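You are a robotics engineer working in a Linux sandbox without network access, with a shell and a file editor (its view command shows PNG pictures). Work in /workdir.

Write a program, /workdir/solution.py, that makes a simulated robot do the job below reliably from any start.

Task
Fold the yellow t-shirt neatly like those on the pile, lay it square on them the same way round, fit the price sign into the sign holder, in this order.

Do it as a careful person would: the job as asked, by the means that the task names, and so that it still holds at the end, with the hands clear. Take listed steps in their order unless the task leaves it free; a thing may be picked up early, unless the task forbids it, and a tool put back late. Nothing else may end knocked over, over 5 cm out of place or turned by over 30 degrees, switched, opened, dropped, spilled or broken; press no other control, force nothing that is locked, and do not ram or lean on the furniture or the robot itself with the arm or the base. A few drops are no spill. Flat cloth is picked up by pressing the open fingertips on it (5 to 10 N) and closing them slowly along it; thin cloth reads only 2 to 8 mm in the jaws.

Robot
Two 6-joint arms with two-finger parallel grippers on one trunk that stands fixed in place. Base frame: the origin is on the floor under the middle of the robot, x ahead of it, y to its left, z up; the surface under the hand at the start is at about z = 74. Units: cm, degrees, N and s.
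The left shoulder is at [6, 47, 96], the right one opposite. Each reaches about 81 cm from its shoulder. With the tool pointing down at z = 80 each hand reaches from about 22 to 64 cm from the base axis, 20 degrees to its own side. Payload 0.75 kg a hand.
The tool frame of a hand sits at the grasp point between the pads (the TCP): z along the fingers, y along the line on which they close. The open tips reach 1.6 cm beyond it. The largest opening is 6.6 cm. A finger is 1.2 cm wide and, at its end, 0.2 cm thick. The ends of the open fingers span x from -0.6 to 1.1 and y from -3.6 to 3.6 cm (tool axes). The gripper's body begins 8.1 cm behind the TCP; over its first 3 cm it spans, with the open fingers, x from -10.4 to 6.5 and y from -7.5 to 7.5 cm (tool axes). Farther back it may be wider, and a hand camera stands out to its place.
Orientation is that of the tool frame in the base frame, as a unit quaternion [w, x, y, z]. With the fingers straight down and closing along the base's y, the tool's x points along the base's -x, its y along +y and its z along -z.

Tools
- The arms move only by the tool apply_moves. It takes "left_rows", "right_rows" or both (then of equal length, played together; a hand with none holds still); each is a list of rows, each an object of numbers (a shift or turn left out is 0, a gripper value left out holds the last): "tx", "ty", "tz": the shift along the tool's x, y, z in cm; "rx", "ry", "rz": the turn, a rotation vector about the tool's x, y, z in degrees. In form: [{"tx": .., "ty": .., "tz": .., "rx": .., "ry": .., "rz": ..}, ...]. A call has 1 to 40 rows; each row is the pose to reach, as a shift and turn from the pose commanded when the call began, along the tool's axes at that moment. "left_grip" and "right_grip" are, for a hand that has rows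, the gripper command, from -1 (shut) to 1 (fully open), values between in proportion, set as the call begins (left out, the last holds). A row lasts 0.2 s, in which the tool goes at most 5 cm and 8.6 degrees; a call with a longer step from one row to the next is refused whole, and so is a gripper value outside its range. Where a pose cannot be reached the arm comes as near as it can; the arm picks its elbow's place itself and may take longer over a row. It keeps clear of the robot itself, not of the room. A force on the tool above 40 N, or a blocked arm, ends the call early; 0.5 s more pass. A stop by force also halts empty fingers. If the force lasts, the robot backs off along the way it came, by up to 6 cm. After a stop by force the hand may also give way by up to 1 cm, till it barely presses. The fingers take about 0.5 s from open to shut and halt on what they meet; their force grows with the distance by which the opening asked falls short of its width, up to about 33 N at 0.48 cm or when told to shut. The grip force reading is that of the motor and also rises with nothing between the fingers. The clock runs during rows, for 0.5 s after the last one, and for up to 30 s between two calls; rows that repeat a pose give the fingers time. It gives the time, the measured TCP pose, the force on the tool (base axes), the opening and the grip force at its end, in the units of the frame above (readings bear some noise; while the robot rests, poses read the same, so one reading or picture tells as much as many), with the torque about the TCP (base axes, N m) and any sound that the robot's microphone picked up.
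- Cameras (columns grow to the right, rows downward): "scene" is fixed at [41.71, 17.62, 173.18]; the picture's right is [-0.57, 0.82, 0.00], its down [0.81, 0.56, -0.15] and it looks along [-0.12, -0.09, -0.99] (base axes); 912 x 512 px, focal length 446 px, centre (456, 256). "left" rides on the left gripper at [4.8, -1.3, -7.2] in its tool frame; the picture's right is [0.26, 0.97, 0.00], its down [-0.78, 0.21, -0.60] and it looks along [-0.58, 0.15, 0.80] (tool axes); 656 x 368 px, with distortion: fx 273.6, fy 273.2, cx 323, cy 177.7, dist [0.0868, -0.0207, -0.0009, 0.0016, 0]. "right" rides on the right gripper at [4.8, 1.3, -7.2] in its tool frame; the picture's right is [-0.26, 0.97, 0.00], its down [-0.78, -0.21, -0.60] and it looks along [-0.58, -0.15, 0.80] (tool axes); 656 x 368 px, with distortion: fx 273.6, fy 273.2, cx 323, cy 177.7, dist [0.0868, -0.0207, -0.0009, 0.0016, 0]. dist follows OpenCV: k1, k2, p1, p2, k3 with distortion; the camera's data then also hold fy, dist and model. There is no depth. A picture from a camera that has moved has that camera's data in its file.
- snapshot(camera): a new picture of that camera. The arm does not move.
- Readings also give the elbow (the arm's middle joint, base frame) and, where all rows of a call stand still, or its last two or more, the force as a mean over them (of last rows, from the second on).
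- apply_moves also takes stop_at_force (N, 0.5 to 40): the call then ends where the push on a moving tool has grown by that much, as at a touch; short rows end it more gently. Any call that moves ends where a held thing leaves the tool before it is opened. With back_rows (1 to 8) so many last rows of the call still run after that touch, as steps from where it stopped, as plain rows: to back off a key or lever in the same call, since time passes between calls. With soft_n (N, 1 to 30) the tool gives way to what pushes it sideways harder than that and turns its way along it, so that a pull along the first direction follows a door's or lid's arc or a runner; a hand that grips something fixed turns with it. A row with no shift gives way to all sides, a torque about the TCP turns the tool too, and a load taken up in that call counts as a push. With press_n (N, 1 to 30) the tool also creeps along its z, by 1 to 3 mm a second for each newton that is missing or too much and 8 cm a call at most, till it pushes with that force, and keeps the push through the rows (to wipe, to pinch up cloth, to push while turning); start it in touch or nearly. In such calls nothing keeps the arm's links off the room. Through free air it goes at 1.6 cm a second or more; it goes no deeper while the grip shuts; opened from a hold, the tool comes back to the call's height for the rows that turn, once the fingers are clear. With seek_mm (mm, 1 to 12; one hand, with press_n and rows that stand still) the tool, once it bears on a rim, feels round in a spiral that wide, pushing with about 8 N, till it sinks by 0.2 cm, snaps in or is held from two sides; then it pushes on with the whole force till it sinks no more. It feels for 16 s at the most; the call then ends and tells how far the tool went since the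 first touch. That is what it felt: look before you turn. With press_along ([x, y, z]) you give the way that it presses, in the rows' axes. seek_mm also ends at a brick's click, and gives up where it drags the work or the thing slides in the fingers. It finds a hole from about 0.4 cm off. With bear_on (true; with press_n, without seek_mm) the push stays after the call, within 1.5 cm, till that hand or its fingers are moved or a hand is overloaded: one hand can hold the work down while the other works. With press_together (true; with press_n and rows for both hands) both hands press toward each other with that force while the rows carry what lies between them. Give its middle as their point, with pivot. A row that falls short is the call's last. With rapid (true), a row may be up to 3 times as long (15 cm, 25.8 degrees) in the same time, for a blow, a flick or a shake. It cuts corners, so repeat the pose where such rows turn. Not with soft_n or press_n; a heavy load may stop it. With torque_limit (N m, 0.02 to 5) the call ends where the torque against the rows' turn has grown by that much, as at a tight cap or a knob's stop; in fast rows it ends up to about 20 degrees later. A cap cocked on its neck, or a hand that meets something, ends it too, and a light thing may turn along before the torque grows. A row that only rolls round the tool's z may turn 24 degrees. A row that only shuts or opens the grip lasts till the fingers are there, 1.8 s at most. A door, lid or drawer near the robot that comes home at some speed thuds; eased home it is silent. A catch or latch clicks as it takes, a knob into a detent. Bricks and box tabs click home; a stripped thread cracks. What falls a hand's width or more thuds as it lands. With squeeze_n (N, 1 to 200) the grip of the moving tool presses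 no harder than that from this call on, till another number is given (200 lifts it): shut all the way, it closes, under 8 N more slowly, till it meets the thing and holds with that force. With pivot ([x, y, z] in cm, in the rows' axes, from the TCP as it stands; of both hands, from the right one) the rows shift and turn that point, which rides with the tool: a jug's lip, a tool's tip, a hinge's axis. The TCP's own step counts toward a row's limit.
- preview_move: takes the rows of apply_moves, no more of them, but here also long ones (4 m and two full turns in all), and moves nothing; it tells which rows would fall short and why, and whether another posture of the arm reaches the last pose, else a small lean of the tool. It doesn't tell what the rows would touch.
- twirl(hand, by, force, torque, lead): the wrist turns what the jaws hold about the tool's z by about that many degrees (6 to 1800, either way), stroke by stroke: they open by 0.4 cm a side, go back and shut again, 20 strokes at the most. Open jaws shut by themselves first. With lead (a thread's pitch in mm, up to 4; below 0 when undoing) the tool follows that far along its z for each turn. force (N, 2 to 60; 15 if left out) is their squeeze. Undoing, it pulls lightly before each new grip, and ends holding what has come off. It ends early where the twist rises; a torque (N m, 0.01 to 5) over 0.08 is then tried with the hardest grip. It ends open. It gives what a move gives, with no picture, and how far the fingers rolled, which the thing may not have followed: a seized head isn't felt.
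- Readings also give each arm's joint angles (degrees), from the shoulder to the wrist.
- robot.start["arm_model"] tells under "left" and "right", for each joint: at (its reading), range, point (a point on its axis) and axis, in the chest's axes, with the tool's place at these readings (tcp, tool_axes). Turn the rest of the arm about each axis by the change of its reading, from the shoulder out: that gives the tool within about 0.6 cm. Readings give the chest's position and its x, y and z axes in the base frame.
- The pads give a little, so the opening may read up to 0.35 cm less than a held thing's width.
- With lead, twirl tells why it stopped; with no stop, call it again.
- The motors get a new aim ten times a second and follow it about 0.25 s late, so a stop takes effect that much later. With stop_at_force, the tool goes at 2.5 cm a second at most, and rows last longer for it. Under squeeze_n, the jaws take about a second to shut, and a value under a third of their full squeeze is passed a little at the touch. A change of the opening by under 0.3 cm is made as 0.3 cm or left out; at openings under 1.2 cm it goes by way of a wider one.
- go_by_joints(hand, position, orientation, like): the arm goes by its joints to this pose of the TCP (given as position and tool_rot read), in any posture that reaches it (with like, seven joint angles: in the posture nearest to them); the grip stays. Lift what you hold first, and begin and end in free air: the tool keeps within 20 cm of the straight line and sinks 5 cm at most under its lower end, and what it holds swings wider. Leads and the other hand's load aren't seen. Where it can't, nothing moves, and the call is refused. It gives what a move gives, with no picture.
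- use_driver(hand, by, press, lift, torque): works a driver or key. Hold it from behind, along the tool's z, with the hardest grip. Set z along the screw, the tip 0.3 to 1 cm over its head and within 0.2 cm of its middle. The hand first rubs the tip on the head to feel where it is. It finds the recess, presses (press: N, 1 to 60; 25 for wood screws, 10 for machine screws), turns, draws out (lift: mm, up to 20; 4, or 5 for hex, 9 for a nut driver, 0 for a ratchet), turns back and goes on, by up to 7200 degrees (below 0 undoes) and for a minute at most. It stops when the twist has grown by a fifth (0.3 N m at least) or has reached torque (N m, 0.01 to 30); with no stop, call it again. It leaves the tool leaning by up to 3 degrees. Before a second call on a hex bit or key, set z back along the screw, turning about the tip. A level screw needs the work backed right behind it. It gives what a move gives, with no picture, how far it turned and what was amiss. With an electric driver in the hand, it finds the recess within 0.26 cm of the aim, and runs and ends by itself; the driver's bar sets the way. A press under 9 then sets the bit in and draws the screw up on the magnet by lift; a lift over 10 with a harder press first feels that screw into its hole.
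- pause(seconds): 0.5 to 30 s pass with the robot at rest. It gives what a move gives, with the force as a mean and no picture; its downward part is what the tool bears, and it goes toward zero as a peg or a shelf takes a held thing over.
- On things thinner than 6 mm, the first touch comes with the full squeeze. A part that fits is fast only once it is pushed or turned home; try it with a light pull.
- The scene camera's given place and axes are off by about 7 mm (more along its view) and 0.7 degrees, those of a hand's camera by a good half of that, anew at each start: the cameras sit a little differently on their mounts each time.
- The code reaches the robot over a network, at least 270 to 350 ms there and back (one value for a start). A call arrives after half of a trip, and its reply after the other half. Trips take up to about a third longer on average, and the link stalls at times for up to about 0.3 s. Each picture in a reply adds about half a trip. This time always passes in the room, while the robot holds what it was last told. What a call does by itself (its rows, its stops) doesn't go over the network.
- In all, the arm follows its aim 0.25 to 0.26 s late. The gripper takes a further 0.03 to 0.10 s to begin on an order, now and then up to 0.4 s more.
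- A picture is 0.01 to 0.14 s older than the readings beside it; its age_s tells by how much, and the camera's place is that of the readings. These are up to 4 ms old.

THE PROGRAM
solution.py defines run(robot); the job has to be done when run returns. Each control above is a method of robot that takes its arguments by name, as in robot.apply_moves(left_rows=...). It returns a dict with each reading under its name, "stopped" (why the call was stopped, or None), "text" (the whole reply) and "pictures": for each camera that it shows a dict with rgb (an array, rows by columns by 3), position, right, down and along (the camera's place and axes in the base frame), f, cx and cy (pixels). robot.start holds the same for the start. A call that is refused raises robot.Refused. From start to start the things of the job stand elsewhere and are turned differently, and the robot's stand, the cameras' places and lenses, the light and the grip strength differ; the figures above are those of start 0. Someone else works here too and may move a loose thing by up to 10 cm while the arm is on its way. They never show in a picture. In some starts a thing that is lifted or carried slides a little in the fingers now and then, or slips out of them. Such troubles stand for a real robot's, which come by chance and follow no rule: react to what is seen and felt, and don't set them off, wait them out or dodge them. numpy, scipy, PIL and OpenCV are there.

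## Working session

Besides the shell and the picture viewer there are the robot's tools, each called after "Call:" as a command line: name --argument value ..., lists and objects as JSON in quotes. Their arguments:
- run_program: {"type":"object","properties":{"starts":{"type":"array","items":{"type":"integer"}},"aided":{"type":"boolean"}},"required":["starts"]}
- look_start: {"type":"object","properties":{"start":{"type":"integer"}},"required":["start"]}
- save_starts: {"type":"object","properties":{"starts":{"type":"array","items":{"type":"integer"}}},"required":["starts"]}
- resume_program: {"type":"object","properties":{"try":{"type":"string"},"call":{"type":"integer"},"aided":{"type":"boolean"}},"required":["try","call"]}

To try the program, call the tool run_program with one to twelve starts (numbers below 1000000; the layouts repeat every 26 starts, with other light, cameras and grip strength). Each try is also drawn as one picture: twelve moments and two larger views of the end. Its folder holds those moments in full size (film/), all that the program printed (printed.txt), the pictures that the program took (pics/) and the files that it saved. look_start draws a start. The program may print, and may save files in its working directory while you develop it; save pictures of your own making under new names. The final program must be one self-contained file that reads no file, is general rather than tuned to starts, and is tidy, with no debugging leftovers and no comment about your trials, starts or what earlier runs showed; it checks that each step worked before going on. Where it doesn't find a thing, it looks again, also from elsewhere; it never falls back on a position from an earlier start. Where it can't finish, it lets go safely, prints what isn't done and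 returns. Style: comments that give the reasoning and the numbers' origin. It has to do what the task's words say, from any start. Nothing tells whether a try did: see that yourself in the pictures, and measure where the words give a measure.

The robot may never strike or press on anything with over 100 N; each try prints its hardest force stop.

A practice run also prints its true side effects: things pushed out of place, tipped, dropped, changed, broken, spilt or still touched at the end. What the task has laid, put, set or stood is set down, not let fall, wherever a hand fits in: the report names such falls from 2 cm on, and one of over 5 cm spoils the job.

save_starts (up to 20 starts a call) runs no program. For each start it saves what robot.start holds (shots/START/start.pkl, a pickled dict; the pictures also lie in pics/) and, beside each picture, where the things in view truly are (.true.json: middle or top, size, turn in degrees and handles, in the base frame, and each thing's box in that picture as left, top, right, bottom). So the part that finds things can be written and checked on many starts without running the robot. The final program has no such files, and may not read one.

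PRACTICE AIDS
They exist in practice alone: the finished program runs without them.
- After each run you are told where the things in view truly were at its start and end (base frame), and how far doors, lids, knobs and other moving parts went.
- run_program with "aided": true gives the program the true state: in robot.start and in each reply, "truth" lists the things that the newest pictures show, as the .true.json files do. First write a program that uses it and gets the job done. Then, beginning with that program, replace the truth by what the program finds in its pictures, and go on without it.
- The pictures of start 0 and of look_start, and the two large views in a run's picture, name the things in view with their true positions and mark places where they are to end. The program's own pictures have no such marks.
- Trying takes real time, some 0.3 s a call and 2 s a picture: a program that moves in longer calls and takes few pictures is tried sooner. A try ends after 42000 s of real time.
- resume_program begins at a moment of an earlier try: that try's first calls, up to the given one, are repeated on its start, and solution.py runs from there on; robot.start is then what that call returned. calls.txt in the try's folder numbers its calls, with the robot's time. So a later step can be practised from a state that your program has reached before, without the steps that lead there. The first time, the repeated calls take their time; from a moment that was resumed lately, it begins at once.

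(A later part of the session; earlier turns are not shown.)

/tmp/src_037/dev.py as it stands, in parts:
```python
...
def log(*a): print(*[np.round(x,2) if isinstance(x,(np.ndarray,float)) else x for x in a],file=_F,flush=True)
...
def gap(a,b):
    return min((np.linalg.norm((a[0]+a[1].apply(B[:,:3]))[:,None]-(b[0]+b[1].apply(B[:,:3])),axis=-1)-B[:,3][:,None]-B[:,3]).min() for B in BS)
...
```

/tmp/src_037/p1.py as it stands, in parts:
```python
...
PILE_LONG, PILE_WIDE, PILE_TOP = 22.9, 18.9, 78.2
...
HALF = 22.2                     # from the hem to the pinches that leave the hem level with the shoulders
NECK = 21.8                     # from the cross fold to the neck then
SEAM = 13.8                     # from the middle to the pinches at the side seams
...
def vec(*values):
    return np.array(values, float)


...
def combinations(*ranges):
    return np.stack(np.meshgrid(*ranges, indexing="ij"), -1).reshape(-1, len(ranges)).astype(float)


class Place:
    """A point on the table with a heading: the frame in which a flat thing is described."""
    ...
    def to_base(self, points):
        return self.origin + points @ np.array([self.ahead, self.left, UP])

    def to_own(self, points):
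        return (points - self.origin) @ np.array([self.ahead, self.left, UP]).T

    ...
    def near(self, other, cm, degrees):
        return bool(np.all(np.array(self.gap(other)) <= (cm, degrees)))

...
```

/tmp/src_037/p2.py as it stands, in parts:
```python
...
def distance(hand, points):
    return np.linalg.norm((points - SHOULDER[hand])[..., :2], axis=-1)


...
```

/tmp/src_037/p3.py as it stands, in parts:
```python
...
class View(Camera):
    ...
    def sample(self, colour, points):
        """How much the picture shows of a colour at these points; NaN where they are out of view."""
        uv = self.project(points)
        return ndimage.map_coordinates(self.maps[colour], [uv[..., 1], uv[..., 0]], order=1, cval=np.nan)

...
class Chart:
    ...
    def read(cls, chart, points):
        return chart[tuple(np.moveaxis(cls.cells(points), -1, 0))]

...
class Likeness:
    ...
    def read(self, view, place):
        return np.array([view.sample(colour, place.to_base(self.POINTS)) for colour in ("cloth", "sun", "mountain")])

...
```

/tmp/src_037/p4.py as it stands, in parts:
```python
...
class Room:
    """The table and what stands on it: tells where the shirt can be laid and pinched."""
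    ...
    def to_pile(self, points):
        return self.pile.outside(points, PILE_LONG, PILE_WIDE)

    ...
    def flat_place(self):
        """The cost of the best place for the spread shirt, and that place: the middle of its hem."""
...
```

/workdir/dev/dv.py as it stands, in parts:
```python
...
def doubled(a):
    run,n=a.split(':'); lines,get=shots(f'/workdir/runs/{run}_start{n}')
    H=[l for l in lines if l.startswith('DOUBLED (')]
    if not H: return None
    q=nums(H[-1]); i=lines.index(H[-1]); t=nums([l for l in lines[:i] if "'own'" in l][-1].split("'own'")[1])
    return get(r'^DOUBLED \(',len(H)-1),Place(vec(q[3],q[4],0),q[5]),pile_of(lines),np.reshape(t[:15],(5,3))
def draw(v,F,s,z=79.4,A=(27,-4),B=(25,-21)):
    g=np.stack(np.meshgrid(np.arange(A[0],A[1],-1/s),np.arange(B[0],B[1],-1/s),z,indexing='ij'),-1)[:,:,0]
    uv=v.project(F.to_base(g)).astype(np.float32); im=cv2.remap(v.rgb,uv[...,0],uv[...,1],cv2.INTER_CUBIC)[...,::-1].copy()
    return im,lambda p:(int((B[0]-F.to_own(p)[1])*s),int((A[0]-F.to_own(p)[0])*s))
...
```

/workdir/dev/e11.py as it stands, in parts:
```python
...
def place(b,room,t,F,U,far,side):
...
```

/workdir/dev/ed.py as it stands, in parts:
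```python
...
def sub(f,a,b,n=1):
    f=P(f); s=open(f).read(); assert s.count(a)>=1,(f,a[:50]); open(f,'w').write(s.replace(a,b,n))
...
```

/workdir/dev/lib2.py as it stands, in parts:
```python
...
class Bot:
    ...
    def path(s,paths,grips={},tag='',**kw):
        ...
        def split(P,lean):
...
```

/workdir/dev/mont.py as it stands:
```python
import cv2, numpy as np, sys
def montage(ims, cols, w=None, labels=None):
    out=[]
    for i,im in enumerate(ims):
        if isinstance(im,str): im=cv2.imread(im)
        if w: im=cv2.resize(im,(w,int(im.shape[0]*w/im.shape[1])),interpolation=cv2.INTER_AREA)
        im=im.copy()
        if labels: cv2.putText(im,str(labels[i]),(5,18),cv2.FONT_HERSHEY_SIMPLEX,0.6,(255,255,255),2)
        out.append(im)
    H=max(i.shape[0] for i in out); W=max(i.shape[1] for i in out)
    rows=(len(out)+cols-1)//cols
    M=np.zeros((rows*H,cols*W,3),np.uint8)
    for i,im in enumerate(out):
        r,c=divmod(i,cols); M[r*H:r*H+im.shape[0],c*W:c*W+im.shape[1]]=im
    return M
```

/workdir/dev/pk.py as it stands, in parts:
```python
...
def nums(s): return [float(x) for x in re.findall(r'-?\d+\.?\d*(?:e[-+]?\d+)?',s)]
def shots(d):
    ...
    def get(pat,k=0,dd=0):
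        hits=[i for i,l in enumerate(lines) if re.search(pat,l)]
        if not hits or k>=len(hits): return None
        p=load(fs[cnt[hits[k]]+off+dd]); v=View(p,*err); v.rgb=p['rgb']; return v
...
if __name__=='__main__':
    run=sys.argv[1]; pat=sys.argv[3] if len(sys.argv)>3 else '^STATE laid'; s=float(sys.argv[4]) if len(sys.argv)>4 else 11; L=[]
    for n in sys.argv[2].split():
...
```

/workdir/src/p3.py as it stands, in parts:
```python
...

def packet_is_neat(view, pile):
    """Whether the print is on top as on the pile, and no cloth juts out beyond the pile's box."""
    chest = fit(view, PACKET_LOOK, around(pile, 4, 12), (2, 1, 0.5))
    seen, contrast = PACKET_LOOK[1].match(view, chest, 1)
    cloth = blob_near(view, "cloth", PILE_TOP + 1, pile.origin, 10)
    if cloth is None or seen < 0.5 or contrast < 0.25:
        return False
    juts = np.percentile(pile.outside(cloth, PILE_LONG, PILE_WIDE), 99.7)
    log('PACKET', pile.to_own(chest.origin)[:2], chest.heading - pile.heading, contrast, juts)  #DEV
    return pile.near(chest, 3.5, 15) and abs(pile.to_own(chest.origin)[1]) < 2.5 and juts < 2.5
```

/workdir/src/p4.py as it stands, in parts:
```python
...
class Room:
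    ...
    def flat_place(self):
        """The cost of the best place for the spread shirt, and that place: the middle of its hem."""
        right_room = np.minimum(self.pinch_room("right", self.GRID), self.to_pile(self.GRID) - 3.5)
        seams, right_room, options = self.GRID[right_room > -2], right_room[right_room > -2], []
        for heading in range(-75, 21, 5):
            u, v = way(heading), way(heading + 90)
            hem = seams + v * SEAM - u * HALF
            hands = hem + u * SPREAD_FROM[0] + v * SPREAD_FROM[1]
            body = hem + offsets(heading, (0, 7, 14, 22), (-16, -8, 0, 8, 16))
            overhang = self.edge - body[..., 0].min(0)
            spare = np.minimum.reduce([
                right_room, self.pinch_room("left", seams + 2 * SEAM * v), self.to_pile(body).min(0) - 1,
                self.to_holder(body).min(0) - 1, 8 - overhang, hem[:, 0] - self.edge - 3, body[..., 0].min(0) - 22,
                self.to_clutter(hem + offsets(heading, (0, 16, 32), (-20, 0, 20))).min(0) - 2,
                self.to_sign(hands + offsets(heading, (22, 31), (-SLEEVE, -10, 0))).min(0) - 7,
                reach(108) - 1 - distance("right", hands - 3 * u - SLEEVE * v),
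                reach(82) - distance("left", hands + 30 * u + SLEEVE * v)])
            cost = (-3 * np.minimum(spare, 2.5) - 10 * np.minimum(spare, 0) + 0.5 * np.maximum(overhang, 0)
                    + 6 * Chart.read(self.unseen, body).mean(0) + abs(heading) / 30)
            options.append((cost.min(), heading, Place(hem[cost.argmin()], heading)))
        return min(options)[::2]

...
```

View /workdir/runs/037_start123/film.png

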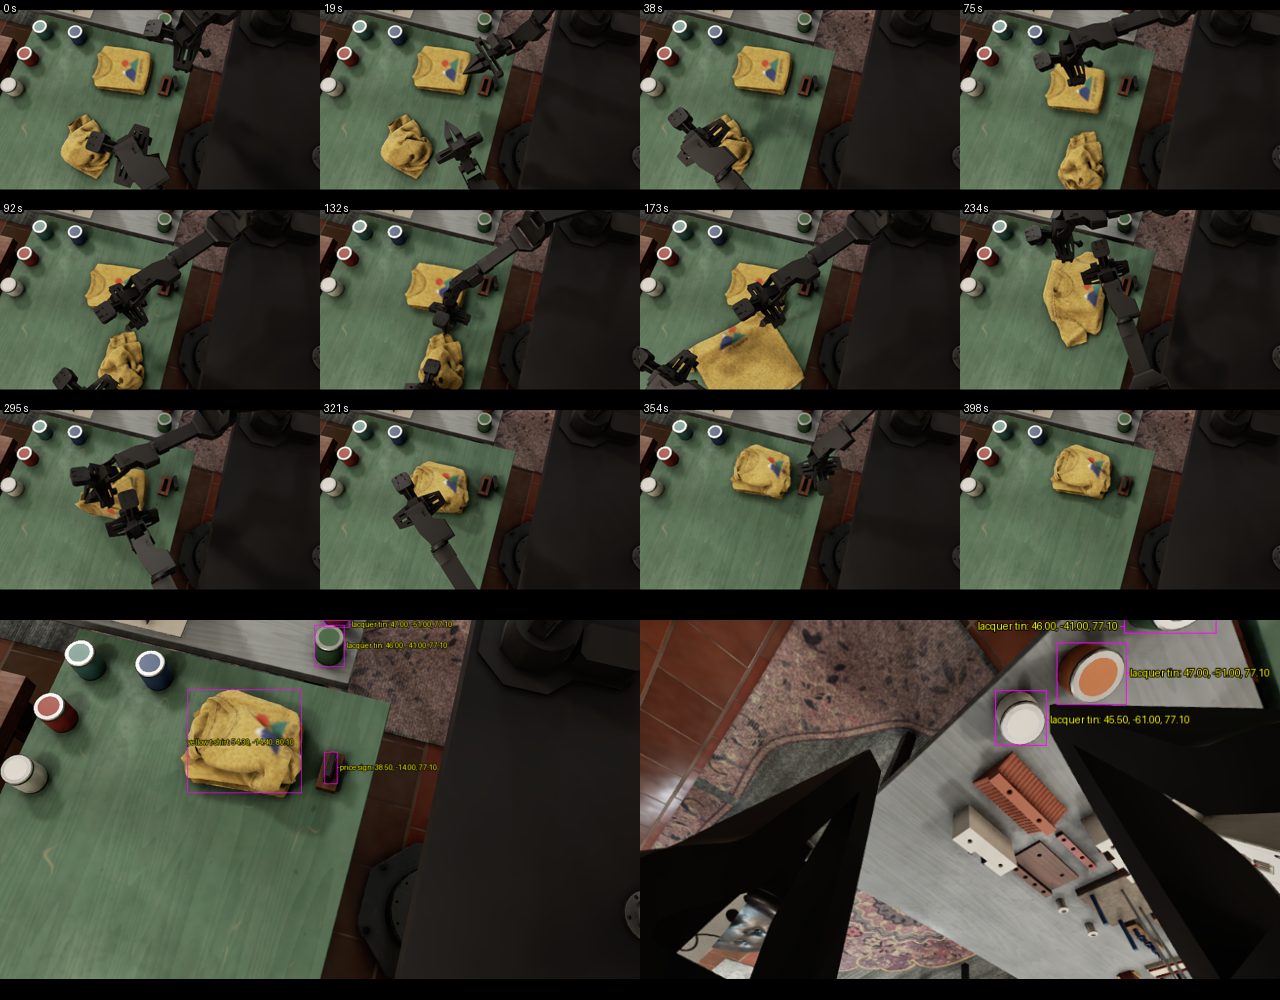

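```bash
cd /workdir && cat dev/pt4.py; for d in runs/035* runs/036* runs/038*; do n=${d##*start}; echo "$d L$((n%26)) $(grep -h '^SURVEY' $d/log.txt) | $(grep -h '^PILE want' $d/log.txt | cut -c6- | tr '\n' ';')"; done | sort -k2,2V | cut -c6-330
```

```text
from pt2 import *
for n in eval(sys.argv[1]):
    r=room(n); H=r.pile; r.sign_stands=True
    c,s=r.plan(H); r2=r.with_things(sign=r.sign_aside()); c2,s2=r2.plan(H); print('%5.1f %5.1f'%(c,c2),end=' ')
    if c2<c-4: c,s,r=c2,s2,r2; print('S',end='')
    else: print(' ',end='')
    k=0; g=H
    while s and k<4:
        g=s.pile; r=r.with_things(pile=g); k+=1
        if Room.lay_cost(g.origin,g.heading)<2.5 and r.return_cost(H)<10: break
        c,s=r.plan(H)
    f=r.flat_place(); d=(r.doubled_cost(),'')
    print('%2d %s %d-> %s L%.1f R%.1f| F %5.1f %s | D %5.1f %s a%2.0f'%(n,H,k,g,Room.lay_cost(g.origin,g.heading),r.return_cost(H),*f,*d,bearing('right',g(6,-9.3))-g.heading),flush=True)
038_start104 L0 SURVEY (33.5 0.8 h89.9) (32.0 -7.2 h117.3) (49.7 3.8 h5.3) edge 24.25 | want (52.7 -3.7 h5.3) got (51.9 -3.2 h4.8) 0.0;
035_start53 L1 SURVEY (39.5 -4.6 h90.0) (41.5 -13.4 h79.0) (57.8 -2.3 h12.4) edge 30.25 | want (56.5 -5.0 h7.7) got (56.4 -4.6 h6.8) 0.01;
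036_start53 L1 SURVEY (39.5 -4.5 h90.0) (41.5 -13.4 h79.0) (57.8 -2.3 h12.4) edge 30.5 | want (56.5 -5.0 h7.7) got (56.5 -4.6 h6.1) 0.09;
036_start79 L1 SURVEY (39.2 -4.2 h88.9) (41.1 -13.0 h79.2) (57.3 -2.0 h12.9) edge 30.75 | want (55.9 -4.8 h8.2) got (55.6 -4.5 h7.1) 0.0;
035_start54 L2 SURVEY (33.2 -19.6 h88.9) (37.6 -31.0 h102.4) (55.2 -19.8 h1.7) edge 23.25 | want (55.2 -7.8 h1.7) got (55.8 -8.7 h1.0) 0.0;want (55.9 -15.6 h6.3) got (56.4 -15.2 h3.6) home (55.2 -19.8 h1.7);want (56.5 -17.0 h7.7) got (56.4 -15.2 h3.6) home (55.2 -19.8 h1.7);want (56.5 -17.0 h7.7) got (56.7 -16.9 h7.7) home 
036_start54 L2 SURVEY (33.3 -19.7 h88.7) (37.6 -31.0 h102.3) (55.2 -19.8 h1.7) edge 23.25 | want (55.2 -7.8 h1.7) got (55.7 -8.6 h1.0) 0.0;want (55.8 -15.5 h6.3) got (56.1 -15.4 h2.3) home (55.2 -19.8 h1.7);want (56.2 -17.2 h6.4) got (56.4 -17.2 h5.7) home (55.2 -19.8 h1.7);
036_start80 L2 SURVEY (33.2 -19.3 h88.7) (37.4 -30.5 h103.2) (55.0 -19.6 h1.7) edge 24.0 | want (55.0 -9.1 h1.7) got (56.0 -9.9 h0.3) 0.94;want (55.9 -16.1 h14.5) got (57.2 -15.9 h12.8) home (55.0 -19.6 h1.7);
035_start55 L3 SURVEY (39.0 -14.4 h90.1) (35.9 -24.1 h112.3) (55.5 -16.1 h18.6) edge 29.75 | want (54.1 -7.7 h8.4) got (54.2 -8.4 h8.7) 0.39;want (55.2 -15.2 h14.0) got (55.3 -15.3 h7.8) home (55.5 -16.1 h18.6);
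036_start55 L3 SURVEY (39.1 -14.5 h89.8) (35.8 -24.0 h112.3) (55.6 -16.2 h18.1) edge 30.0 | want (54.3 -7.7 h7.9) got (54.8 -8.4 h8.7) 0.71;want (55.8 -15.2 h14.0) got (55.6 -15.1 h8.2) home (55.6 -16.2 h18.1);
036_start81 L3 SURVEY (38.7 -14.3 h92.3) (35.1 -24.4 h113.4) (54.9 -16.4 h18.0) edge 30.0 | want (53.5 -7.9 h7.8) got (53.7 -8.6 h7.7) 0.11;want (54.6 -15.5 h13.0) got (55.0 -15.4 h9.6) home (54.9 -16.4 h18.0);
038_start107 L3 SURVEY (39.2 -14.3 h90.8) (35.4 -24.3 h114.0) (55.2 -16.4 h17.9) edge 29.0 | want (53.8 -7.9 h7.7) got (54.4 -8.5 h6.5) 0.18;
038_start135 L5 SURVEY (39.1 1.4 h91.1) (46.0 -10.2 h60.2) (58.2 5.0 h1.0) edge 30.5 | want (58.2 -7.0 h0.8) got (57.9 -6.6 h-5.3) 0.28;
036_start60 L8 SURVEY (33.9 -14.5 h88.9) (31.6 -22.8 h75.5) (50.1 -16.8 h15.7) edge 25.25 | want (48.7 -11.2 h8.7) got (49.2 -11.9 h5.5) 0.33;want (49.7 -16.8 h9.3) got (49.9 -17.0 h5.3) home (50.1 -16.8 h15.7);
036_start86 L8 SURVEY (33.7 -14.7 h90.4) (31.4 -23.8 h81.1) (50.4 -16.7 h17.1) edge 24.0 | want (50.5 -9.6 h8.9) got (50.4 -10.3 h8.7) 0.06;want (51.4 -16.8 h18.8) got (52.2 -17.0 h12.1) home (50.4 -16.7 h17.1);
038_start112 L8 SURVEY (33.5 -14.7 h90.8) (31.2 -22.9 h81.1) (50.1 -16.6 h15.1) edge 24.75 | want (48.7 -11.0 h8.1) got (48.5 -11.6 h9.6) 0.64;
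035_start61 L9 SURVEY (38.8 -3.9 h89.6) (35.1 -16.9 h84.8) (59.7 -7.5 h5.9) edge 30.0 | want (58.2 -6.0 h5.9) got (58.7 -6.7 h6.6) 1.1;
035_start64 L12 SURVEY (33.7 -8.4 h90.0) (42.3 -19.3 h108.9) (62.3 -2.1 h22.1) edge 25.0 | want (56.0 -4.8 h8.4) got (56.2 -5.0 h8.5) 0.0;want (62.8 -4.1 h18.6) got (62.8 -2.9 h16.2) home (62.3 -2.1 h22.1);
035_start65 L13 SURVEY (38.7 -4.0 h90.2) (45.7 -14.2 h76.1) (59.1 3.8 h-26.0) edge 29.5 | want (55.3 -6.3 h-13.4) got (55.8 -5.6 h-10.9) 0.0;want (57.1 1.1 h-16.2) got (57.9 1.0 h-16.2) home (59.1 3.8 h-26.0);
036_start91 L13 SURVEY (38.3 -3.7 h88.6) (45.0 -14.7 h77.2) (59.1 3.4 h-26.6) edge 29.5 | want (56.7 -6.0 h-12.9) got (56.1 -5.0 h-12.3) 0.0;want (57.5 1.5 h-22.4) got (59.2 0.9 h-23.9) home (59.1 3.4 h-26.6);
038_start117 L13 SURVEY (38.6 -4.0 h89.4) (45.7 -14.1 h77.1) (59.2 3.6 h-25.2) edge 28.5 | want (56.8 -5.8 h-11.8) got (56.4 -4.7 h-11.3) 0.28;
035_start66 L14 SURVEY (38.8 -4.0 h90.4) (39.5 -18.2 h67.3) (58.8 -2.2 h-8.4) edge 30.0 | want (60.3 -7.9 h-1.8) got (60.1 -7.3 h-0.6) 1.45;want (60.2 -2.5 h-7.9) got (60.9 -1.9 h-5.6) home (58.8 -2.2 h-8.4);
035_start68 L16 SURVEY (33.5 0.6 h90.0) (32.5 -7.6 h61.0) (55.9 -2.6 h0.7) edge 24.25 | want (54.4 -4.1 h0.7) got (54.1 -4.2 h0.4) 0.0;
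036_start68 L16  | 
036_start94 L16 SURVEY (33.3 0.8 h90.0) (32.3 -7.5 h61.0) (55.8 -2.8 h0.4) edge 24.5 | want (55.8 -5.8 h0.4) got (55.0 -5.6 h-0.1) 0.0;
038_start120 L16 SURVEY (33.1 0.8 h89.3) (32.1 -7.5 h61.3) (55.4 -2.5 h0.2) edge 23.75 | want (55.4 -5.5 h0.2) got (54.7 -5.3 h0.3) 0.0;
035_start70 L18 SURVEY (43.9 0.8 h90.4) (50.9 -12.5 h111.4) (66.2 6.9 h-18.7) edge 34.5 | want (57.9 -6.8 h-10.1) got (58.2 -6.2 h-11.1) 1.11;want (59.6 0.6 h-11.1) got (59.4 0.6 h-10.0) home (66.2 6.9 h-18.7);want (60.6 7.4 h-15.2) got (61.3 7.6 h-13.4) home (66.2 6.9 h-18.7);want (66.1 6.4 h-17.2) got (66.8 6.1 h-16.9) ho
036_start70 L18 SURVEY (43.9 0.8 h90.4) (50.9 -12.5 h111.4) (66.2 6.9 h-18.7) edge 34.5 | want (57.9 -6.8 h-10.1) got (58.3 -6.2 h-11.0) 1.17;want (59.7 0.6 h-11.0) got (59.8 0.7 h-11.9) home (66.2 6.9 h-18.7);want (61.2 7.5 h-17.2) got (62.1 7.6 h-16.4) home (66.2 6.9 h-18.7);want (65.9 6.5 h-16.4) got (66.8 6.4 h-16.1) ho
038_start122 L18 SURVEY (43.5 0.9 h90.0) (50.3 -11.9 h110.1) (65.4 7.2 h-19.5) edge 35.0 | want (58.1 -5.5 h-2.9) got (58.6 -4.1 h2.4) 6.27;want (58.6 -7.1 h2.4) got (58.1 -6.5 h6.0) 0.45;
035_start71 L19 SURVEY (38.2 -14.2 h88.0) (34.5 -15.3 h113.5) (56.9 -15.6 h6.8) edge 29.5 | want (56.9 -6.6 h6.8) got (57.2 -7.6 h5.8) 0.83;want (57.9 -14.5 h11.0) got (58.2 -14.1 h8.6) home (56.9 -15.6 h6.8);
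038_start123 L19 SURVEY (37.8 -14.0 h89.4) (34.1 -15.4 h113.9) (56.5 -15.7 h6.8) edge 29.25 | want (55.0 -8.2 h6.8) got (55.0 -9.0 h8.1) 1.27;
035_start73 L21 SURVEY (39.0 -4.2 h90.4) (39.6 -13.0 h114.5) (57.1 -1.2 h-10.2) edge 29.75 | want (55.6 -8.7 h-10.2) got (55.5 -7.7 h-6.7) 0.0;want (56.3 -0.9 h-12.0) got (56.9 -0.1 h-10.4) home (57.1 -1.2 h-10.2);
038_start127 L23 SURVEY (43.9 -9.4 h89.0) (46.7 -18.6 h112.4) (66.2 -10.6 h6.6) edge 34.5 | want (60.7 -8.7 h-3.9) got (61.2 -8.9 h-2.4) 9.33;want (58.2 -7.5 h-0.8) got (58.6 -8.0 h-0.6) 0.67;
035_start77 L25 SURVEY (44.2 -3.9 h90.0) (47.4 -17.5 h109.2) (64.6 -1.4 h23.2) edge 35.5 | want (59.8 -2.2 h12.1) got (60.2 -2.3 h12.8) 19.49;want (59.3 -6.3 h5.2) got (58.9 -5.9 h6.6) 1.09;want (58.5 -2.0 h3.6) got (58.9 -1.5 h5.8) home (64.6 -1.4 h23.2);want (61.8 -1.1 h-5.6) got (62.4 -2.2 h-3.0) home (64.6 -1.4 h23.2);w
038_start129 L25 SURVEY (44.1 -3.9 h89.2) (47.2 -17.5 h110.8) (64.1 -1.5 h22.4) edge 35.75 | want (60.3 -4.6 h15.3) got (60.7 -4.6 h16.6) 12.41;want (62.0 -3.6 h12.3) got (61.4 -4.3 h12.2) 17.28;
```

```bash
cd /workdir && cat dev/pt2.py | head -30; cat dev/ed.py; cat > dev/pt5.py <<'E'
import sys,glob,re; sys.path.insert(0,'/workdir/dev')
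import pk
from pk import *
exec(open('/workdir/src/p4.py').read())
Place.__repr__=lambda s:'(%.1f %.1f h%.1f)'%(s.origin[0],s.origin[1],s.heading)
def room_at_spread(a):
    run,n=a.split(':'); lines,get=shots(f'/workdir/runs/{run}_start{n}')
    q=nums(next(l for l in lines if l.startswith('SURVEY'))); pl=lambda k:Place(vec(q[k],q[k+1],0),q[k+2])
    r=Room(get('^SURVEY'),pl(0),pl(3),pl(6)); i=next(i for i,l in enumerate(lines) if l.startswith('FLAT PLAN'))
    P=[l for l in lines[:i] if l.startswith('PILE want')]
    if P: w=nums(P[-1]); r.pile=Place(vec(w[3],w[4],0),w[5])
    S=[l for l in lines[:i] if l.startswith('SIGN')]
    if S: w=nums(S[-1]); r.sign=Place(vec(w[0],w[1],0),w[2])
    return r
if __name__=='__main__':
  for a in sys.argv[1].split():
    r=room_at_spread(a); c,H=r.flat_place(); seam=H(HALF,-SEAM)
    print(a,'edge',r.edge,r.pile,'%.1f'%c,H,'over %.1f'%(r.edge-H(0,-15.5)[0]),'seamR %.1f'%distance('right',seam),'pile %.1f'%r.to_pile(seam),'seamL %.1f'%distance('left',H(HALF,SEAM)),'hangR %.1f'%distance('right',H(-4,-24.8)),'slL %.1f'%distance('left',H(29,19.8)))
E
python3 dev/pt5.py "035:70 036:70 038:122 036:91 038:117 038:127 038:129 035:77 038:104 038:135 035:73 035:66 035:61 038:123"
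```

```text
from v4 import *; exec(open('/workdir/src/p4.py').read()); from plantest import room as old; import time
Place.__repr__=lambda s:'(%3.0f %3.0f h%3.0f)'%(s.origin[0],s.origin[1],s.heading)
def room(n):
    o=old(n%26); r=Room.__new__(Room); r.holder=Place(o.holder,90); r.sign=Place(o.sign,100); r.pile=Place(o.pile,o.pu); hx,hy=o.holder[:2]
    P=Chart.POINTS; r.edge=hx-8.3; v=View(load(f'/workdir/shots/{n}/pics/000_scene.png')); r.unseen=~v.sees(P+UP*TABLE); r.off_table=(P[...,0]<r.edge)|(P[...,1]<hy-18)
    r.gaps=np.minimum(Place(vec(hx+13,hy+70,0),0).outside(P,20,20),np.hypot(P[...,0]-hx-41.5,P[...,1]-hy+11.5)-3).clip(0); return r
if __name__=='__main__':
  for n in eval(sys.argv[1]):
    t=time.time(); r=room(n)
    c,far,g=r.plan(); r2=r.with_things(sign=r.sign_aside()); c2,far2,g2=r2.plan(); print('%5.1f %5.1f'%(c,c2),end=' ')
    if c2<c-4: c,far,g,r=c2,far2,g2,r2; print('S',end='')
    else: print(' ',end='')
    if far is None: print(n,'NONE'); continue
    q=r.with_things(pile=g); f=q.flat_place(); d=q.doubled_place(far)
    print('%2d %s %-5s shift %3.0f %3.0f %3.0f | F %5.1f %s | D %5.1f %s | T %s a%2.0f %.0fs'%(n,r.pile,far,*(g.origin-r.pile.origin)[:2],g.heading-r.pile.heading,*f,*d,q.heap_place()[:2],abs(bearing(far,g(6,-9.3))-g.heading),time.time()-t),flush=True)
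def P(f): return f if '/' in f else f'/workdir/src/{f}.py'
def sub(f,a,b,n=1):
    f=P(f); s=open(f).read(); assert s.count(a)>=1,(f,a[:50]); open(f,'w').write(s.replace(a,b,n))
def between(f,a,b,new):
    f=P(f); s=open(f).read(); i=s.index(a); j=s.index(b,i) if b else len(s); open(f,'w').write(s[:i]+new+s[j:])
035:70 edge 34.5 (58.2 -6.2 h-11.1) -0.9 (41.6 39.1 h-55.0) over 5.6 seamR 70.5 pile 7.2 seamL 62.3 hangR 76.3 slL 71.4
036:70 edge 34.5 (58.3 -6.2 h-11.0) -0.6 (41.6 39.1 h-55.0) over 5.6 seamR 70.5 pile 7.2 seamL 62.3 hangR 76.3 slL 71.4
038:122 edge 35.0 (58.1 -6.5 h6.0) 0.4 (43.6 38.1 h-55.0) over 4.1 seamR 70.7 pile 10.3 seamL 64.5 hangR 75.6 slL 73.6
036:91 edge 29.5 (56.1 -5.0 h-12.3) -4.8 (43.1 35.0 h-65.0) over 0.4 seamR 65.5 pile 7.3 seamL 64.6 hangR 76.2 slL 73.7
038:117 edge 28.5 (56.4 -4.7 h-11.3) -5.3 (43.1 35.0 h-65.0) over -0.6 seamR 65.5 pile 7.3 seamL 64.6 hangR 76.2 slL 73.7
038:127 edge 34.5 (58.6 -8.0 h-0.6) -3.6 (42.9 31.8 h-40.0) over 1.6 seamR 70.3 pile 5.5 seamL 65.5 hangR 64.9 slL 74.2
038:129 edge 35.75 (61.4 -4.3 h12.2) -3.0 (43.6 37.1 h-55.0) over 4.9 seamR 69.9 pile 9.0 seamL 64.8 hangR 74.7 slL 73.9
035:77 edge 35.5 (58.9 -5.9 h6.6) -3.1 (43.6 37.1 h-55.0) over 4.6 seamR 69.9 pile 8.9 seamL 64.8 hangR 74.7 slL 73.9
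038:104 edge 24.25 (51.9 -3.2 h4.8) -3.3 (34.9 36.8 h-40.0) over -0.7 seamR 69.6 pile 6.4 seamL 56.5 hangR 68.1 slL 65.2
038:135 edge 30.5 (57.9 -6.6 h-5.3) -1.7 (42.1 34.5 h-45.0) over -0.6 seamR 70.0 pile 5.2 seamL 64.2 hangR 68.6 slL 73.1
035:73 edge 29.75 (55.5 -7.7 h-6.7) -5.5 (42.6 36.1 h-55.0) over -0.1 seamR 68.5 pile 6.8 seamL 64.2 hangR 73.5 slL 73.2
035:66 edge 30.0 (60.1 -7.3 h-0.6) -5.4 (42.3 34.9 h-50.0) over -0.4 seamR 68.8 pile 6.7 seamL 64.4 hangR 70.6 slL 73.4
035:61 edge 30.0 (58.7 -6.7 h6.6) -5.9 (41.1 33.5 h-45.0) over -0.1 seamR 68.6 pile 6.5 seamL 63.6 hangR 67.4 slL 72.4
038:123 edge 29.25 (55.0 -9.0 h8.1) -4.5 (41.1 31.5 h-45.0) over -0.9 seamR 67.0 pile 6.5 seamL 64.2 hangR 65.4 slL 73.0
```

```bash
cd /workdir && cp -r src /tmp/src_038 && python3 - <<'E'
import sys; sys.path.insert(0,'dev')
from ed import *
sub('p4',"+ 0.5 * np.maximum(overhang, 0)","+ 0.5 * np.maximum(overhang, 0) + 3 * np.maximum(overhang - 3, 0)")
E
python3 dev/pt5.py "035:70 036:70 038:122 036:91 038:127 038:129 035:77"
```

```text
035:70 edge 34.5 (58.2 -6.2 h-11.1) 1.0 (45.9 38.1 h-60.0) over 2.1 seamR 70.7 pile 5.9 seamL 66.4 hangR 77.9 slL 75.4
036:70 edge 34.5 (58.3 -6.2 h-11.0) 1.0 (45.9 38.1 h-60.0) over 2.1 seamR 70.7 pile 5.9 seamL 66.4 hangR 77.9 slL 75.4
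038:122 edge 35.0 (58.1 -6.5 h6.0) 1.2 (45.9 38.1 h-60.0) over 2.6 seamR 70.7 pile 10.3 seamL 66.4 hangR 77.9 slL 75.4
036:91 edge 29.5 (56.1 -5.0 h-12.3) -4.8 (43.1 35.0 h-65.0) over 0.4 seamR 65.5 pile 7.3 seamL 64.6 hangR 76.2 slL 73.7
038:127 edge 34.5 (58.6 -8.0 h-0.6) -3.6 (42.9 31.8 h-40.0) over 1.6 seamR 70.3 pile 5.5 seamL 65.5 hangR 64.9 slL 74.2
038:129 edge 35.75 (61.4 -4.3 h12.2) 0.8 (44.1 33.5 h-45.0) over 2.6 seamR 70.4 pile 5.0 seamL 66.4 hangR 68.1 slL 75.3
035:77 edge 35.5 (58.9 -5.9 h6.6) 0.2 (44.1 32.5 h-45.0) over 2.4 seamR 69.7 pile 4.4 seamL 66.7 hangR 67.1 slL 75.6
```

```bash
cd /workdir && cat > dev/cv.py <<'E'
import sys; sys.path.insert(0,'/workdir/dev')
from dv import *
L=[]; s=30
for a in "038:104 038:112 038:127 036:86 036:94 038:120".split():
    v,F,P,t=doubled(a); im,px=draw(v,F,s,79.6,(25,11),(9,-13))
    for k in range(12,25): cv2.circle(im,px(F(k,0)),2,(255,0,0),-1)
    for k in range(-12,9): cv2.circle(im,px(F(20,k)),2,(255,0,0),-1)
    an=np.radians(np.arange(-85,86,10))
    for A,B in((6.5,5.6),(5.2,4.3)):
        for q in an: cv2.circle(im,px(F(21.5-A*np.cos(q),B*np.sin(q))),1,(0,0,255),-1)
    L.append((im,a))
cv2.imwrite('/workdir/view/a.jpg',montage([a for a,_ in L],3,None,[b for _,b in L]))
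E
python3 dev/cv.py
```

```text
(no output)
```

View /workdir/view/a.jpg

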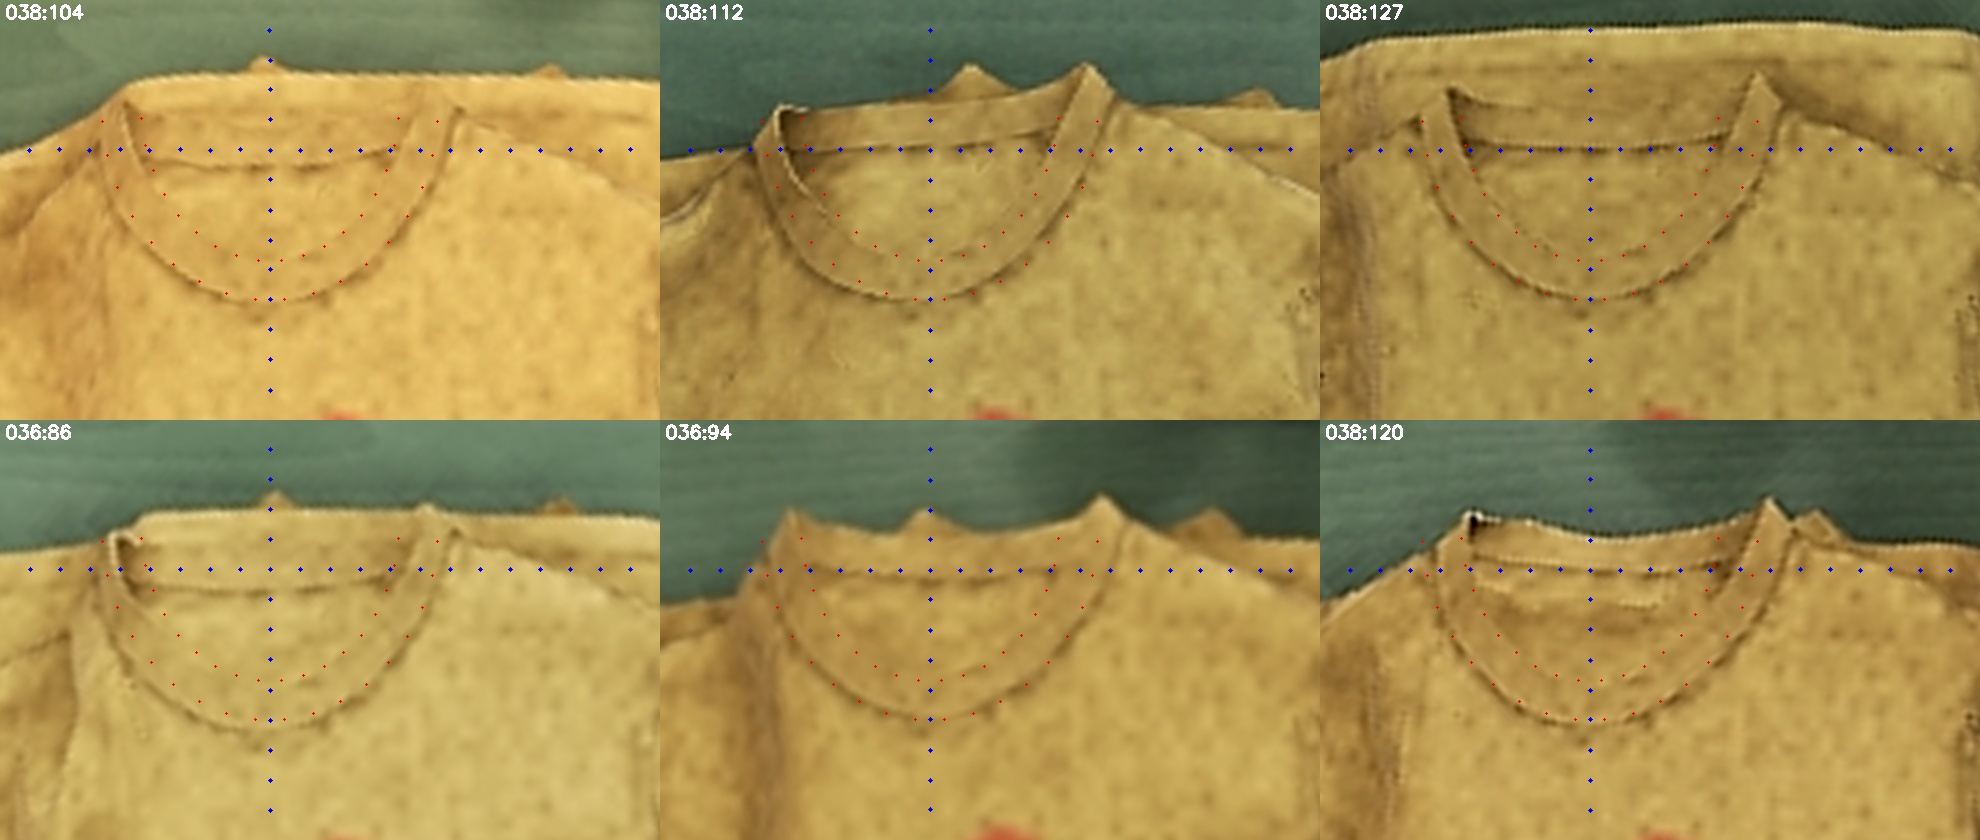

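```bash
cd /workdir && cat > dev/cv2t.py <<'E'
import sys,time; sys.path.insert(0,'/workdir/dev')
from dv import *
def find_collar(view, fold):
    angles = np.radians(np.arange(-76, 50, 3))
    seams = np.array([np.stack([-(7.6 + out) * np.cos(angles) + 0.8, (6.1 + out) * np.sin(angles), 0 * angles + PILE_TOP + 1.4], -1) for out in (-0.45, 0, 0.45)])
    def darkness(place):
        inner, seam, outer = view.sample("light", place.to_base(seams))
        return np.nan_to_num(np.clip(np.minimum(inner, outer) - seam, -0.04, 0.08), nan=-0.02).mean()
    options = [Place(fold(NECK + ahead, left), fold.heading + turn) for ahead, left, turn in combinations(np.arange(-1.5, 1.6, 0.25), np.arange(-3.5, 2.6, 0.25), (-8, 0, 8))]
    sc=[darkness(o) for o in options]; best=options[int(np.argmax(sc))]
    far=max(s for s,o in zip(sc,options) if best.gap(o)[0]>1.3)
    return best,max(sc),far,seams[1]
L=[]; s=14
names=[d.split('/')[-1].replace('_start',':') for r in('035','036','038') for d in sorted(glob.glob(f'/workdir/runs/{r}_start*'))]
for a in names:
    try: r=doubled(a)
    except Exception as e: continue
    if not r: continue
    v,F,P,t=r; im,px=draw(v,F,s,79.6,(25,11),(9,-13)); t0=time.time()
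    C,sc,far,seam=find_collar(v,F)
    for p in C.to_base(seam)[::3]: cv2.circle(im,px(p),1,(0,0,255),-1)
    print(a,F.to_own(C.origin)[:2].round(1),round(C.heading-F.heading),'%.3f %.3f'%(sc,far),'truth',F.to_own(t[4])[:2].round(1),'%.2fs'%(time.time()-t0))
    L.append((im,a))
cv2.imwrite('/workdir/view/a.jpg',montage([a for a,_ in L],6,None,[b for _,b in L]))
E
python3 dev/cv2t.py
```

```text
035:53 [21.1  1. ] 0 0.030 0.014 truth [20.3  0.9] 0.05s
035:55 [21.6 -1. ] -8 0.053 0.011 truth [20.5 -1.3] 0.05s
035:61 [21.8  0.8] 0 0.041 0.004 truth [21.1  0.1] 0.06s
035:64 [21.5  0.5] -8 0.064 0.014 truth [21.2 -0.4] 0.06s
035:65 [21.5 -1. ] -8 0.058 0.018 truth [21.3 -1.6] 0.06s
035:66 [21.3  0.2] -8 0.050 0.009 truth [21.2 -0.5] 0.06s
035:68 [20.8  0.7] 8 0.024 0.011 truth [16.4  1.7] 0.06s
035:70 [21.8 -0.5] -8 0.058 0.012 truth [20.5 -0.5] 0.05s
035:71 [21.8  0. ] -8 0.064 0.019 truth [21.4 -0.7] 0.05s
035:73 [21.6  0.3] -8 0.060 0.017 truth [20.8 -0.9] 0.05s
035:77 [21.8  0.8] 0 0.060 0.018 truth [20.6 -0.1] 0.05s
036:53 [22.8 -3. ] -8 0.013 0.009 truth [10.5 -7. ] 0.06s
036:54 [20.3  2.3] 8 0.015 0.003 truth [17.   2.9] 0.05s
036:55 [22.8  2.5] 8 0.005 -0.003 truth [17.6 -4.9] 0.05s
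036:60 [21.3  1.8] 0 0.060 0.010 truth [20.7  2. ] 0.05s
036:70 [21.8 -1. ] -8 0.053 0.024 truth [22.  -0.1] 0.05s
036:79 [21.8  0.8] -8 0.067 0.023 truth [20.8  1.1] 0.06s
036:80 [21.8  0.3] 0 0.057 0.019 truth [22.4 -0.9] 0.05s
036:81 [21.5  1. ] -8 0.066 0.011 truth [21.8  0.9] 0.05s
036:86 [21.3  0.2] -8 0.060 0.009 truth [20.5  0.5] 0.05s
036:91 [21.5 -0.8] -8 0.056 0.008 truth [21.4 -1.1] 0.06s
036:94 [21.8 -0.3] -8 0.061 0.011 truth [21.2 -0.6] 0.05s
038:104 [21.6  0. ] -8 0.069 0.013 truth [21.  -0.1] 0.05s
038:107 [21.6 -0.2] -8 0.060 0.010 truth [21.1 -0.4] 0.05s
038:112 [21.5  0.5] -8 0.065 0.015 truth [21.7  0.4] 0.05s
038:117 [21.8 -0.3] 0 0.047 0.007 truth [22.2 -1.8] 0.05s
038:120 [21.6 -0.3] -8 0.059 0.016 truth [21.5 -0.9] 0.05s
038:123 [21.6 -0.8] -8 0.059 0.017 truth [22.7 -3.3] 0.05s
038:127 [21.8 -0.3] -8 0.066 0.016 truth [20.8  0.1] 0.06s
038:129 [21.3  0.5] 0 0.065 0.009 truth [20.5  0.3] 0.05s
038:135 [21.3 -0.5] -8 0.059 0.006 truth [20.  -1.5] 0.05s
```

View /workdir/view/a.jpg

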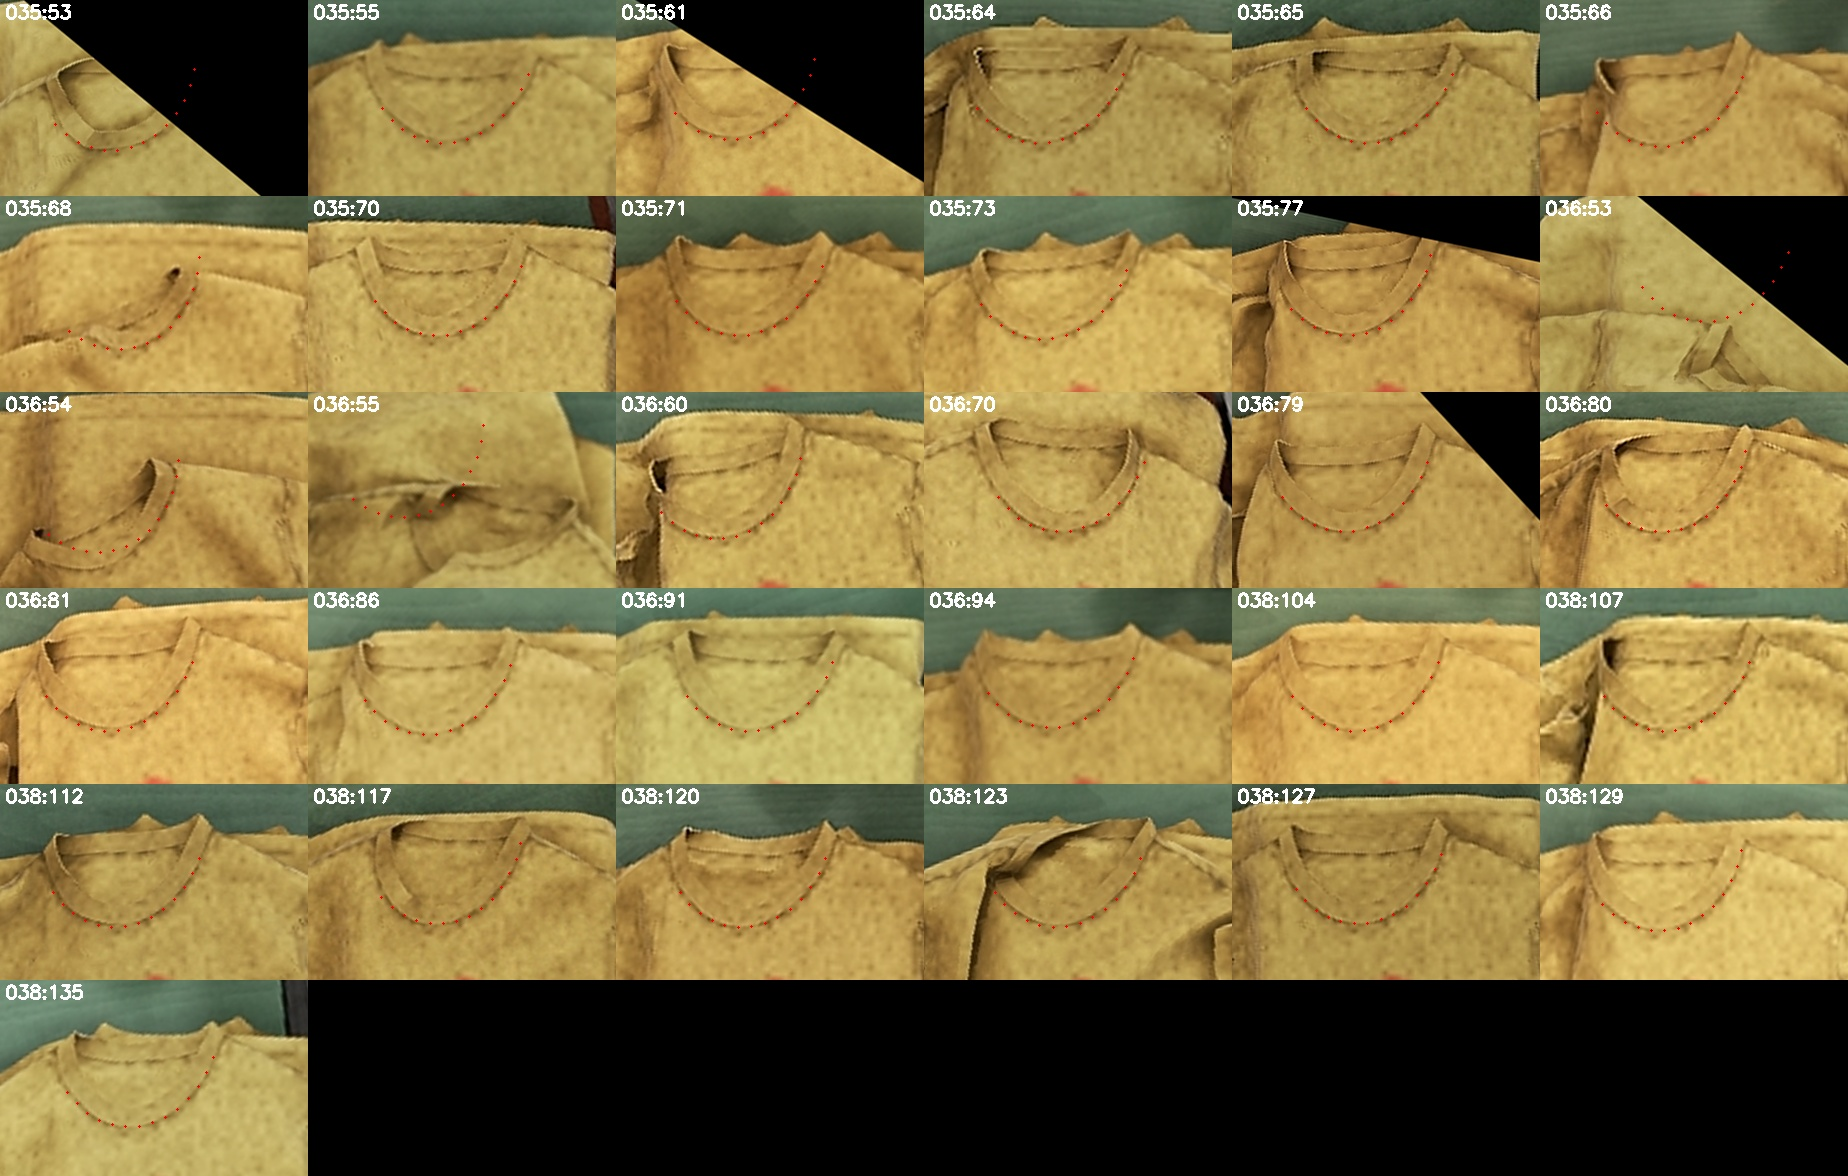

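```bash
cd /workdir && python3 - <<'E'
import sys; sys.path.insert(0,'dev')
from ed import *
sub('p3','''def packet_is_neat(view, pile):''','''def find_collar(view, near, z):
    """The middle of the neck, near that place, or None. The collar's seam shows as a dark line:
    part of an ellipse, whose lowest point is 6.8 cm from the neck."""
    angles = np.radians(np.arange(-68, 41, 3))
    lines = np.array([np.stack([2.7 - (9.5 + out) * np.cos(angles), (6.7 + out) * np.sin(angles), np.full(len(angles), z)], -1)
                      for out in (-0.45, 0, 0.45)])

    def darkness(place):
        inner, seam, outer = view.sample("light", place.to_base(lines))
        return np.nan_to_num(np.clip(np.minimum(inner, outer) - seam, -0.04, 0.08)).mean()

    neck = max((Place(near(*shift), near.heading) for shift in combinations(*[np.arange(-3, 3.1, 0.2)] * 2)), key=darkness)
    log('COLLAR', near.to_own(neck.origin)[:2], round(darkness(neck), 3))  #DEV
    return neck if darkness(neck) > 0.03 else None


def packet_is_neat(view, pile):''')
E
cat > dev/cv2t.py <<'E'
import sys,time; sys.path.insert(0,'/workdir/dev')
import pk
from dv import *
names=[d.split('/')[-1].replace('_start',':') for r in('035','036','038') for d in sorted(glob.glob(f'/workdir/runs/{r}_start*'))]
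for a in names:
    try: r=doubled(a)
    except Exception as e: continue
    if not r: continue
    v,F,P,t=r; pk.log=lambda *x:print(a,*[np.round(y,3) for y in x[1:]],'truth',F.to_own(t[4])[:2].round(1),end=' ')
    find_collar(v,Place(F(NECK),F.heading),79.6)
    run,n=a.split(':'); lines,get=shots(f'/workdir/runs/{run}_start{n}'); w=get('^STATE laid') or get('^STATE first')
    if w: pk.log=lambda *x:print('| packet',*[np.round(y,3) for y in x[1:]],end=''); find_collar(w,Place(P(10.5),P.heading),81)
    print()
E
python3 dev/cv2t.py
```

```text
035:53 [-0.8  1. ] 0.039 truth [20.3  0.9] | packet [0.8 0.2] 0.025
035:55 [-0.2 -1. ] 0.06 truth [20.5 -1.3] | packet [-0.  -0.2] 0.05
035:61 [0.2 0.6] 0.051 truth [21.1  0.1] | packet [-0.   1.2] 0.028
035:64 [-0.4  0.6] 0.059 truth [21.2 -0.4] | packet [-0.8  2. ] 0.036
035:65 [-0.2 -0.8] 0.053 truth [21.3 -1.6] | packet [-0.4 -1.8] 0.033
035:66 [-0.4  0.4] 0.055 truth [21.2 -0.5] | packet [-1.6  2.4] 0.045
035:68 [-1.   0.8] 0.023 truth [16.4  1.7] | packet [-2.   1.8] 0.024
035:70 [-0.2 -0.2] 0.064 truth [20.5 -0.5] | packet [-0.4 -1. ] 0.041
035:71 [0. 0.] 0.062 truth [21.4 -0.7] | packet [-1.4  1. ] 0.036
035:73 [-0.2  0.4] 0.053 truth [20.8 -0.9] | packet [0.2 0.2] 0.026
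035:77 [0.2 0.8] 0.066 truth [20.6 -0.1] | packet [0.4 1.4] 0.056
036:53 [ 1.  -2.8] 0.016 truth [10.5 -7. ] 
036:54 [-2.8  3. ] 0.044 truth [17.   2.9] | packet [-2.   2.4] 0.003
036:55 [0.6 3. ] 0.007 truth [17.6 -4.9] 
036:60 [-0.6  2. ] 0.065 truth [20.7  2. ] | packet [-2.8  2.6] 0.026
036:70 [ 0. -1.] 0.047 truth [22.  -0.1] | packet [-0.8 -1.2] 0.033
036:79 [-0.2  1. ] 0.069 truth [20.8  1.1] | packet [-1.4  0.4] 0.053
036:80 [-0.2  0.4] 0.06 truth [22.4 -0.9] | packet [-0.4 -0.2] 0.034
036:81 [-0.2  1.2] 0.069 truth [21.8  0.9] | packet [-2.4  1. ] 0.056
036:86 [-0.6  0.4] 0.055 truth [20.5  0.5] | packet [-0.8  0.4] 0.048
036:91 [-0.2 -0.8] 0.055 truth [21.4 -1.1] | packet [-0.2 -3. ] 0.022
036:94 [-0.  0.] 0.063 truth [21.2 -0.6] | packet [-0.6  0.4] 0.036
038:104 [-0.2  0.2] 0.07 truth [21.  -0.1] | packet [ 0.4 -0.4] 0.032
038:107 [-0.2 -0.2] 0.06 truth [21.1 -0.4] | packet [-0.6  1.4] 0.05
038:112 [-0.2  0.6] 0.07 truth [21.7  0.4] | packet [-0.6  2.2] 0.066
038:117 [-0.  -0.2] 0.051 truth [22.2 -1.8] | packet [ 1.6 -3. ] 0.021
038:120 [-0.2 -0.2] 0.056 truth [21.5 -0.9] | packet [-1.4  0.4] 0.036
038:123 [-0.2 -0.6] 0.059 truth [22.7 -3.3] | packet [-1.  -1.4] 0.032
038:127 [-0.2  0. ] 0.068 truth [20.8  0.1] | packet [-0.2  0.8] 0.036
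038:129 [-0.4  0.6] 0.062 truth [20.5  0.3] | packet [ 1. -3.] 0.01
038:135 [-0.6 -0.4] 0.059 truth [20.  -1.5] | packet [-0.4 -2. ] 0.049
```

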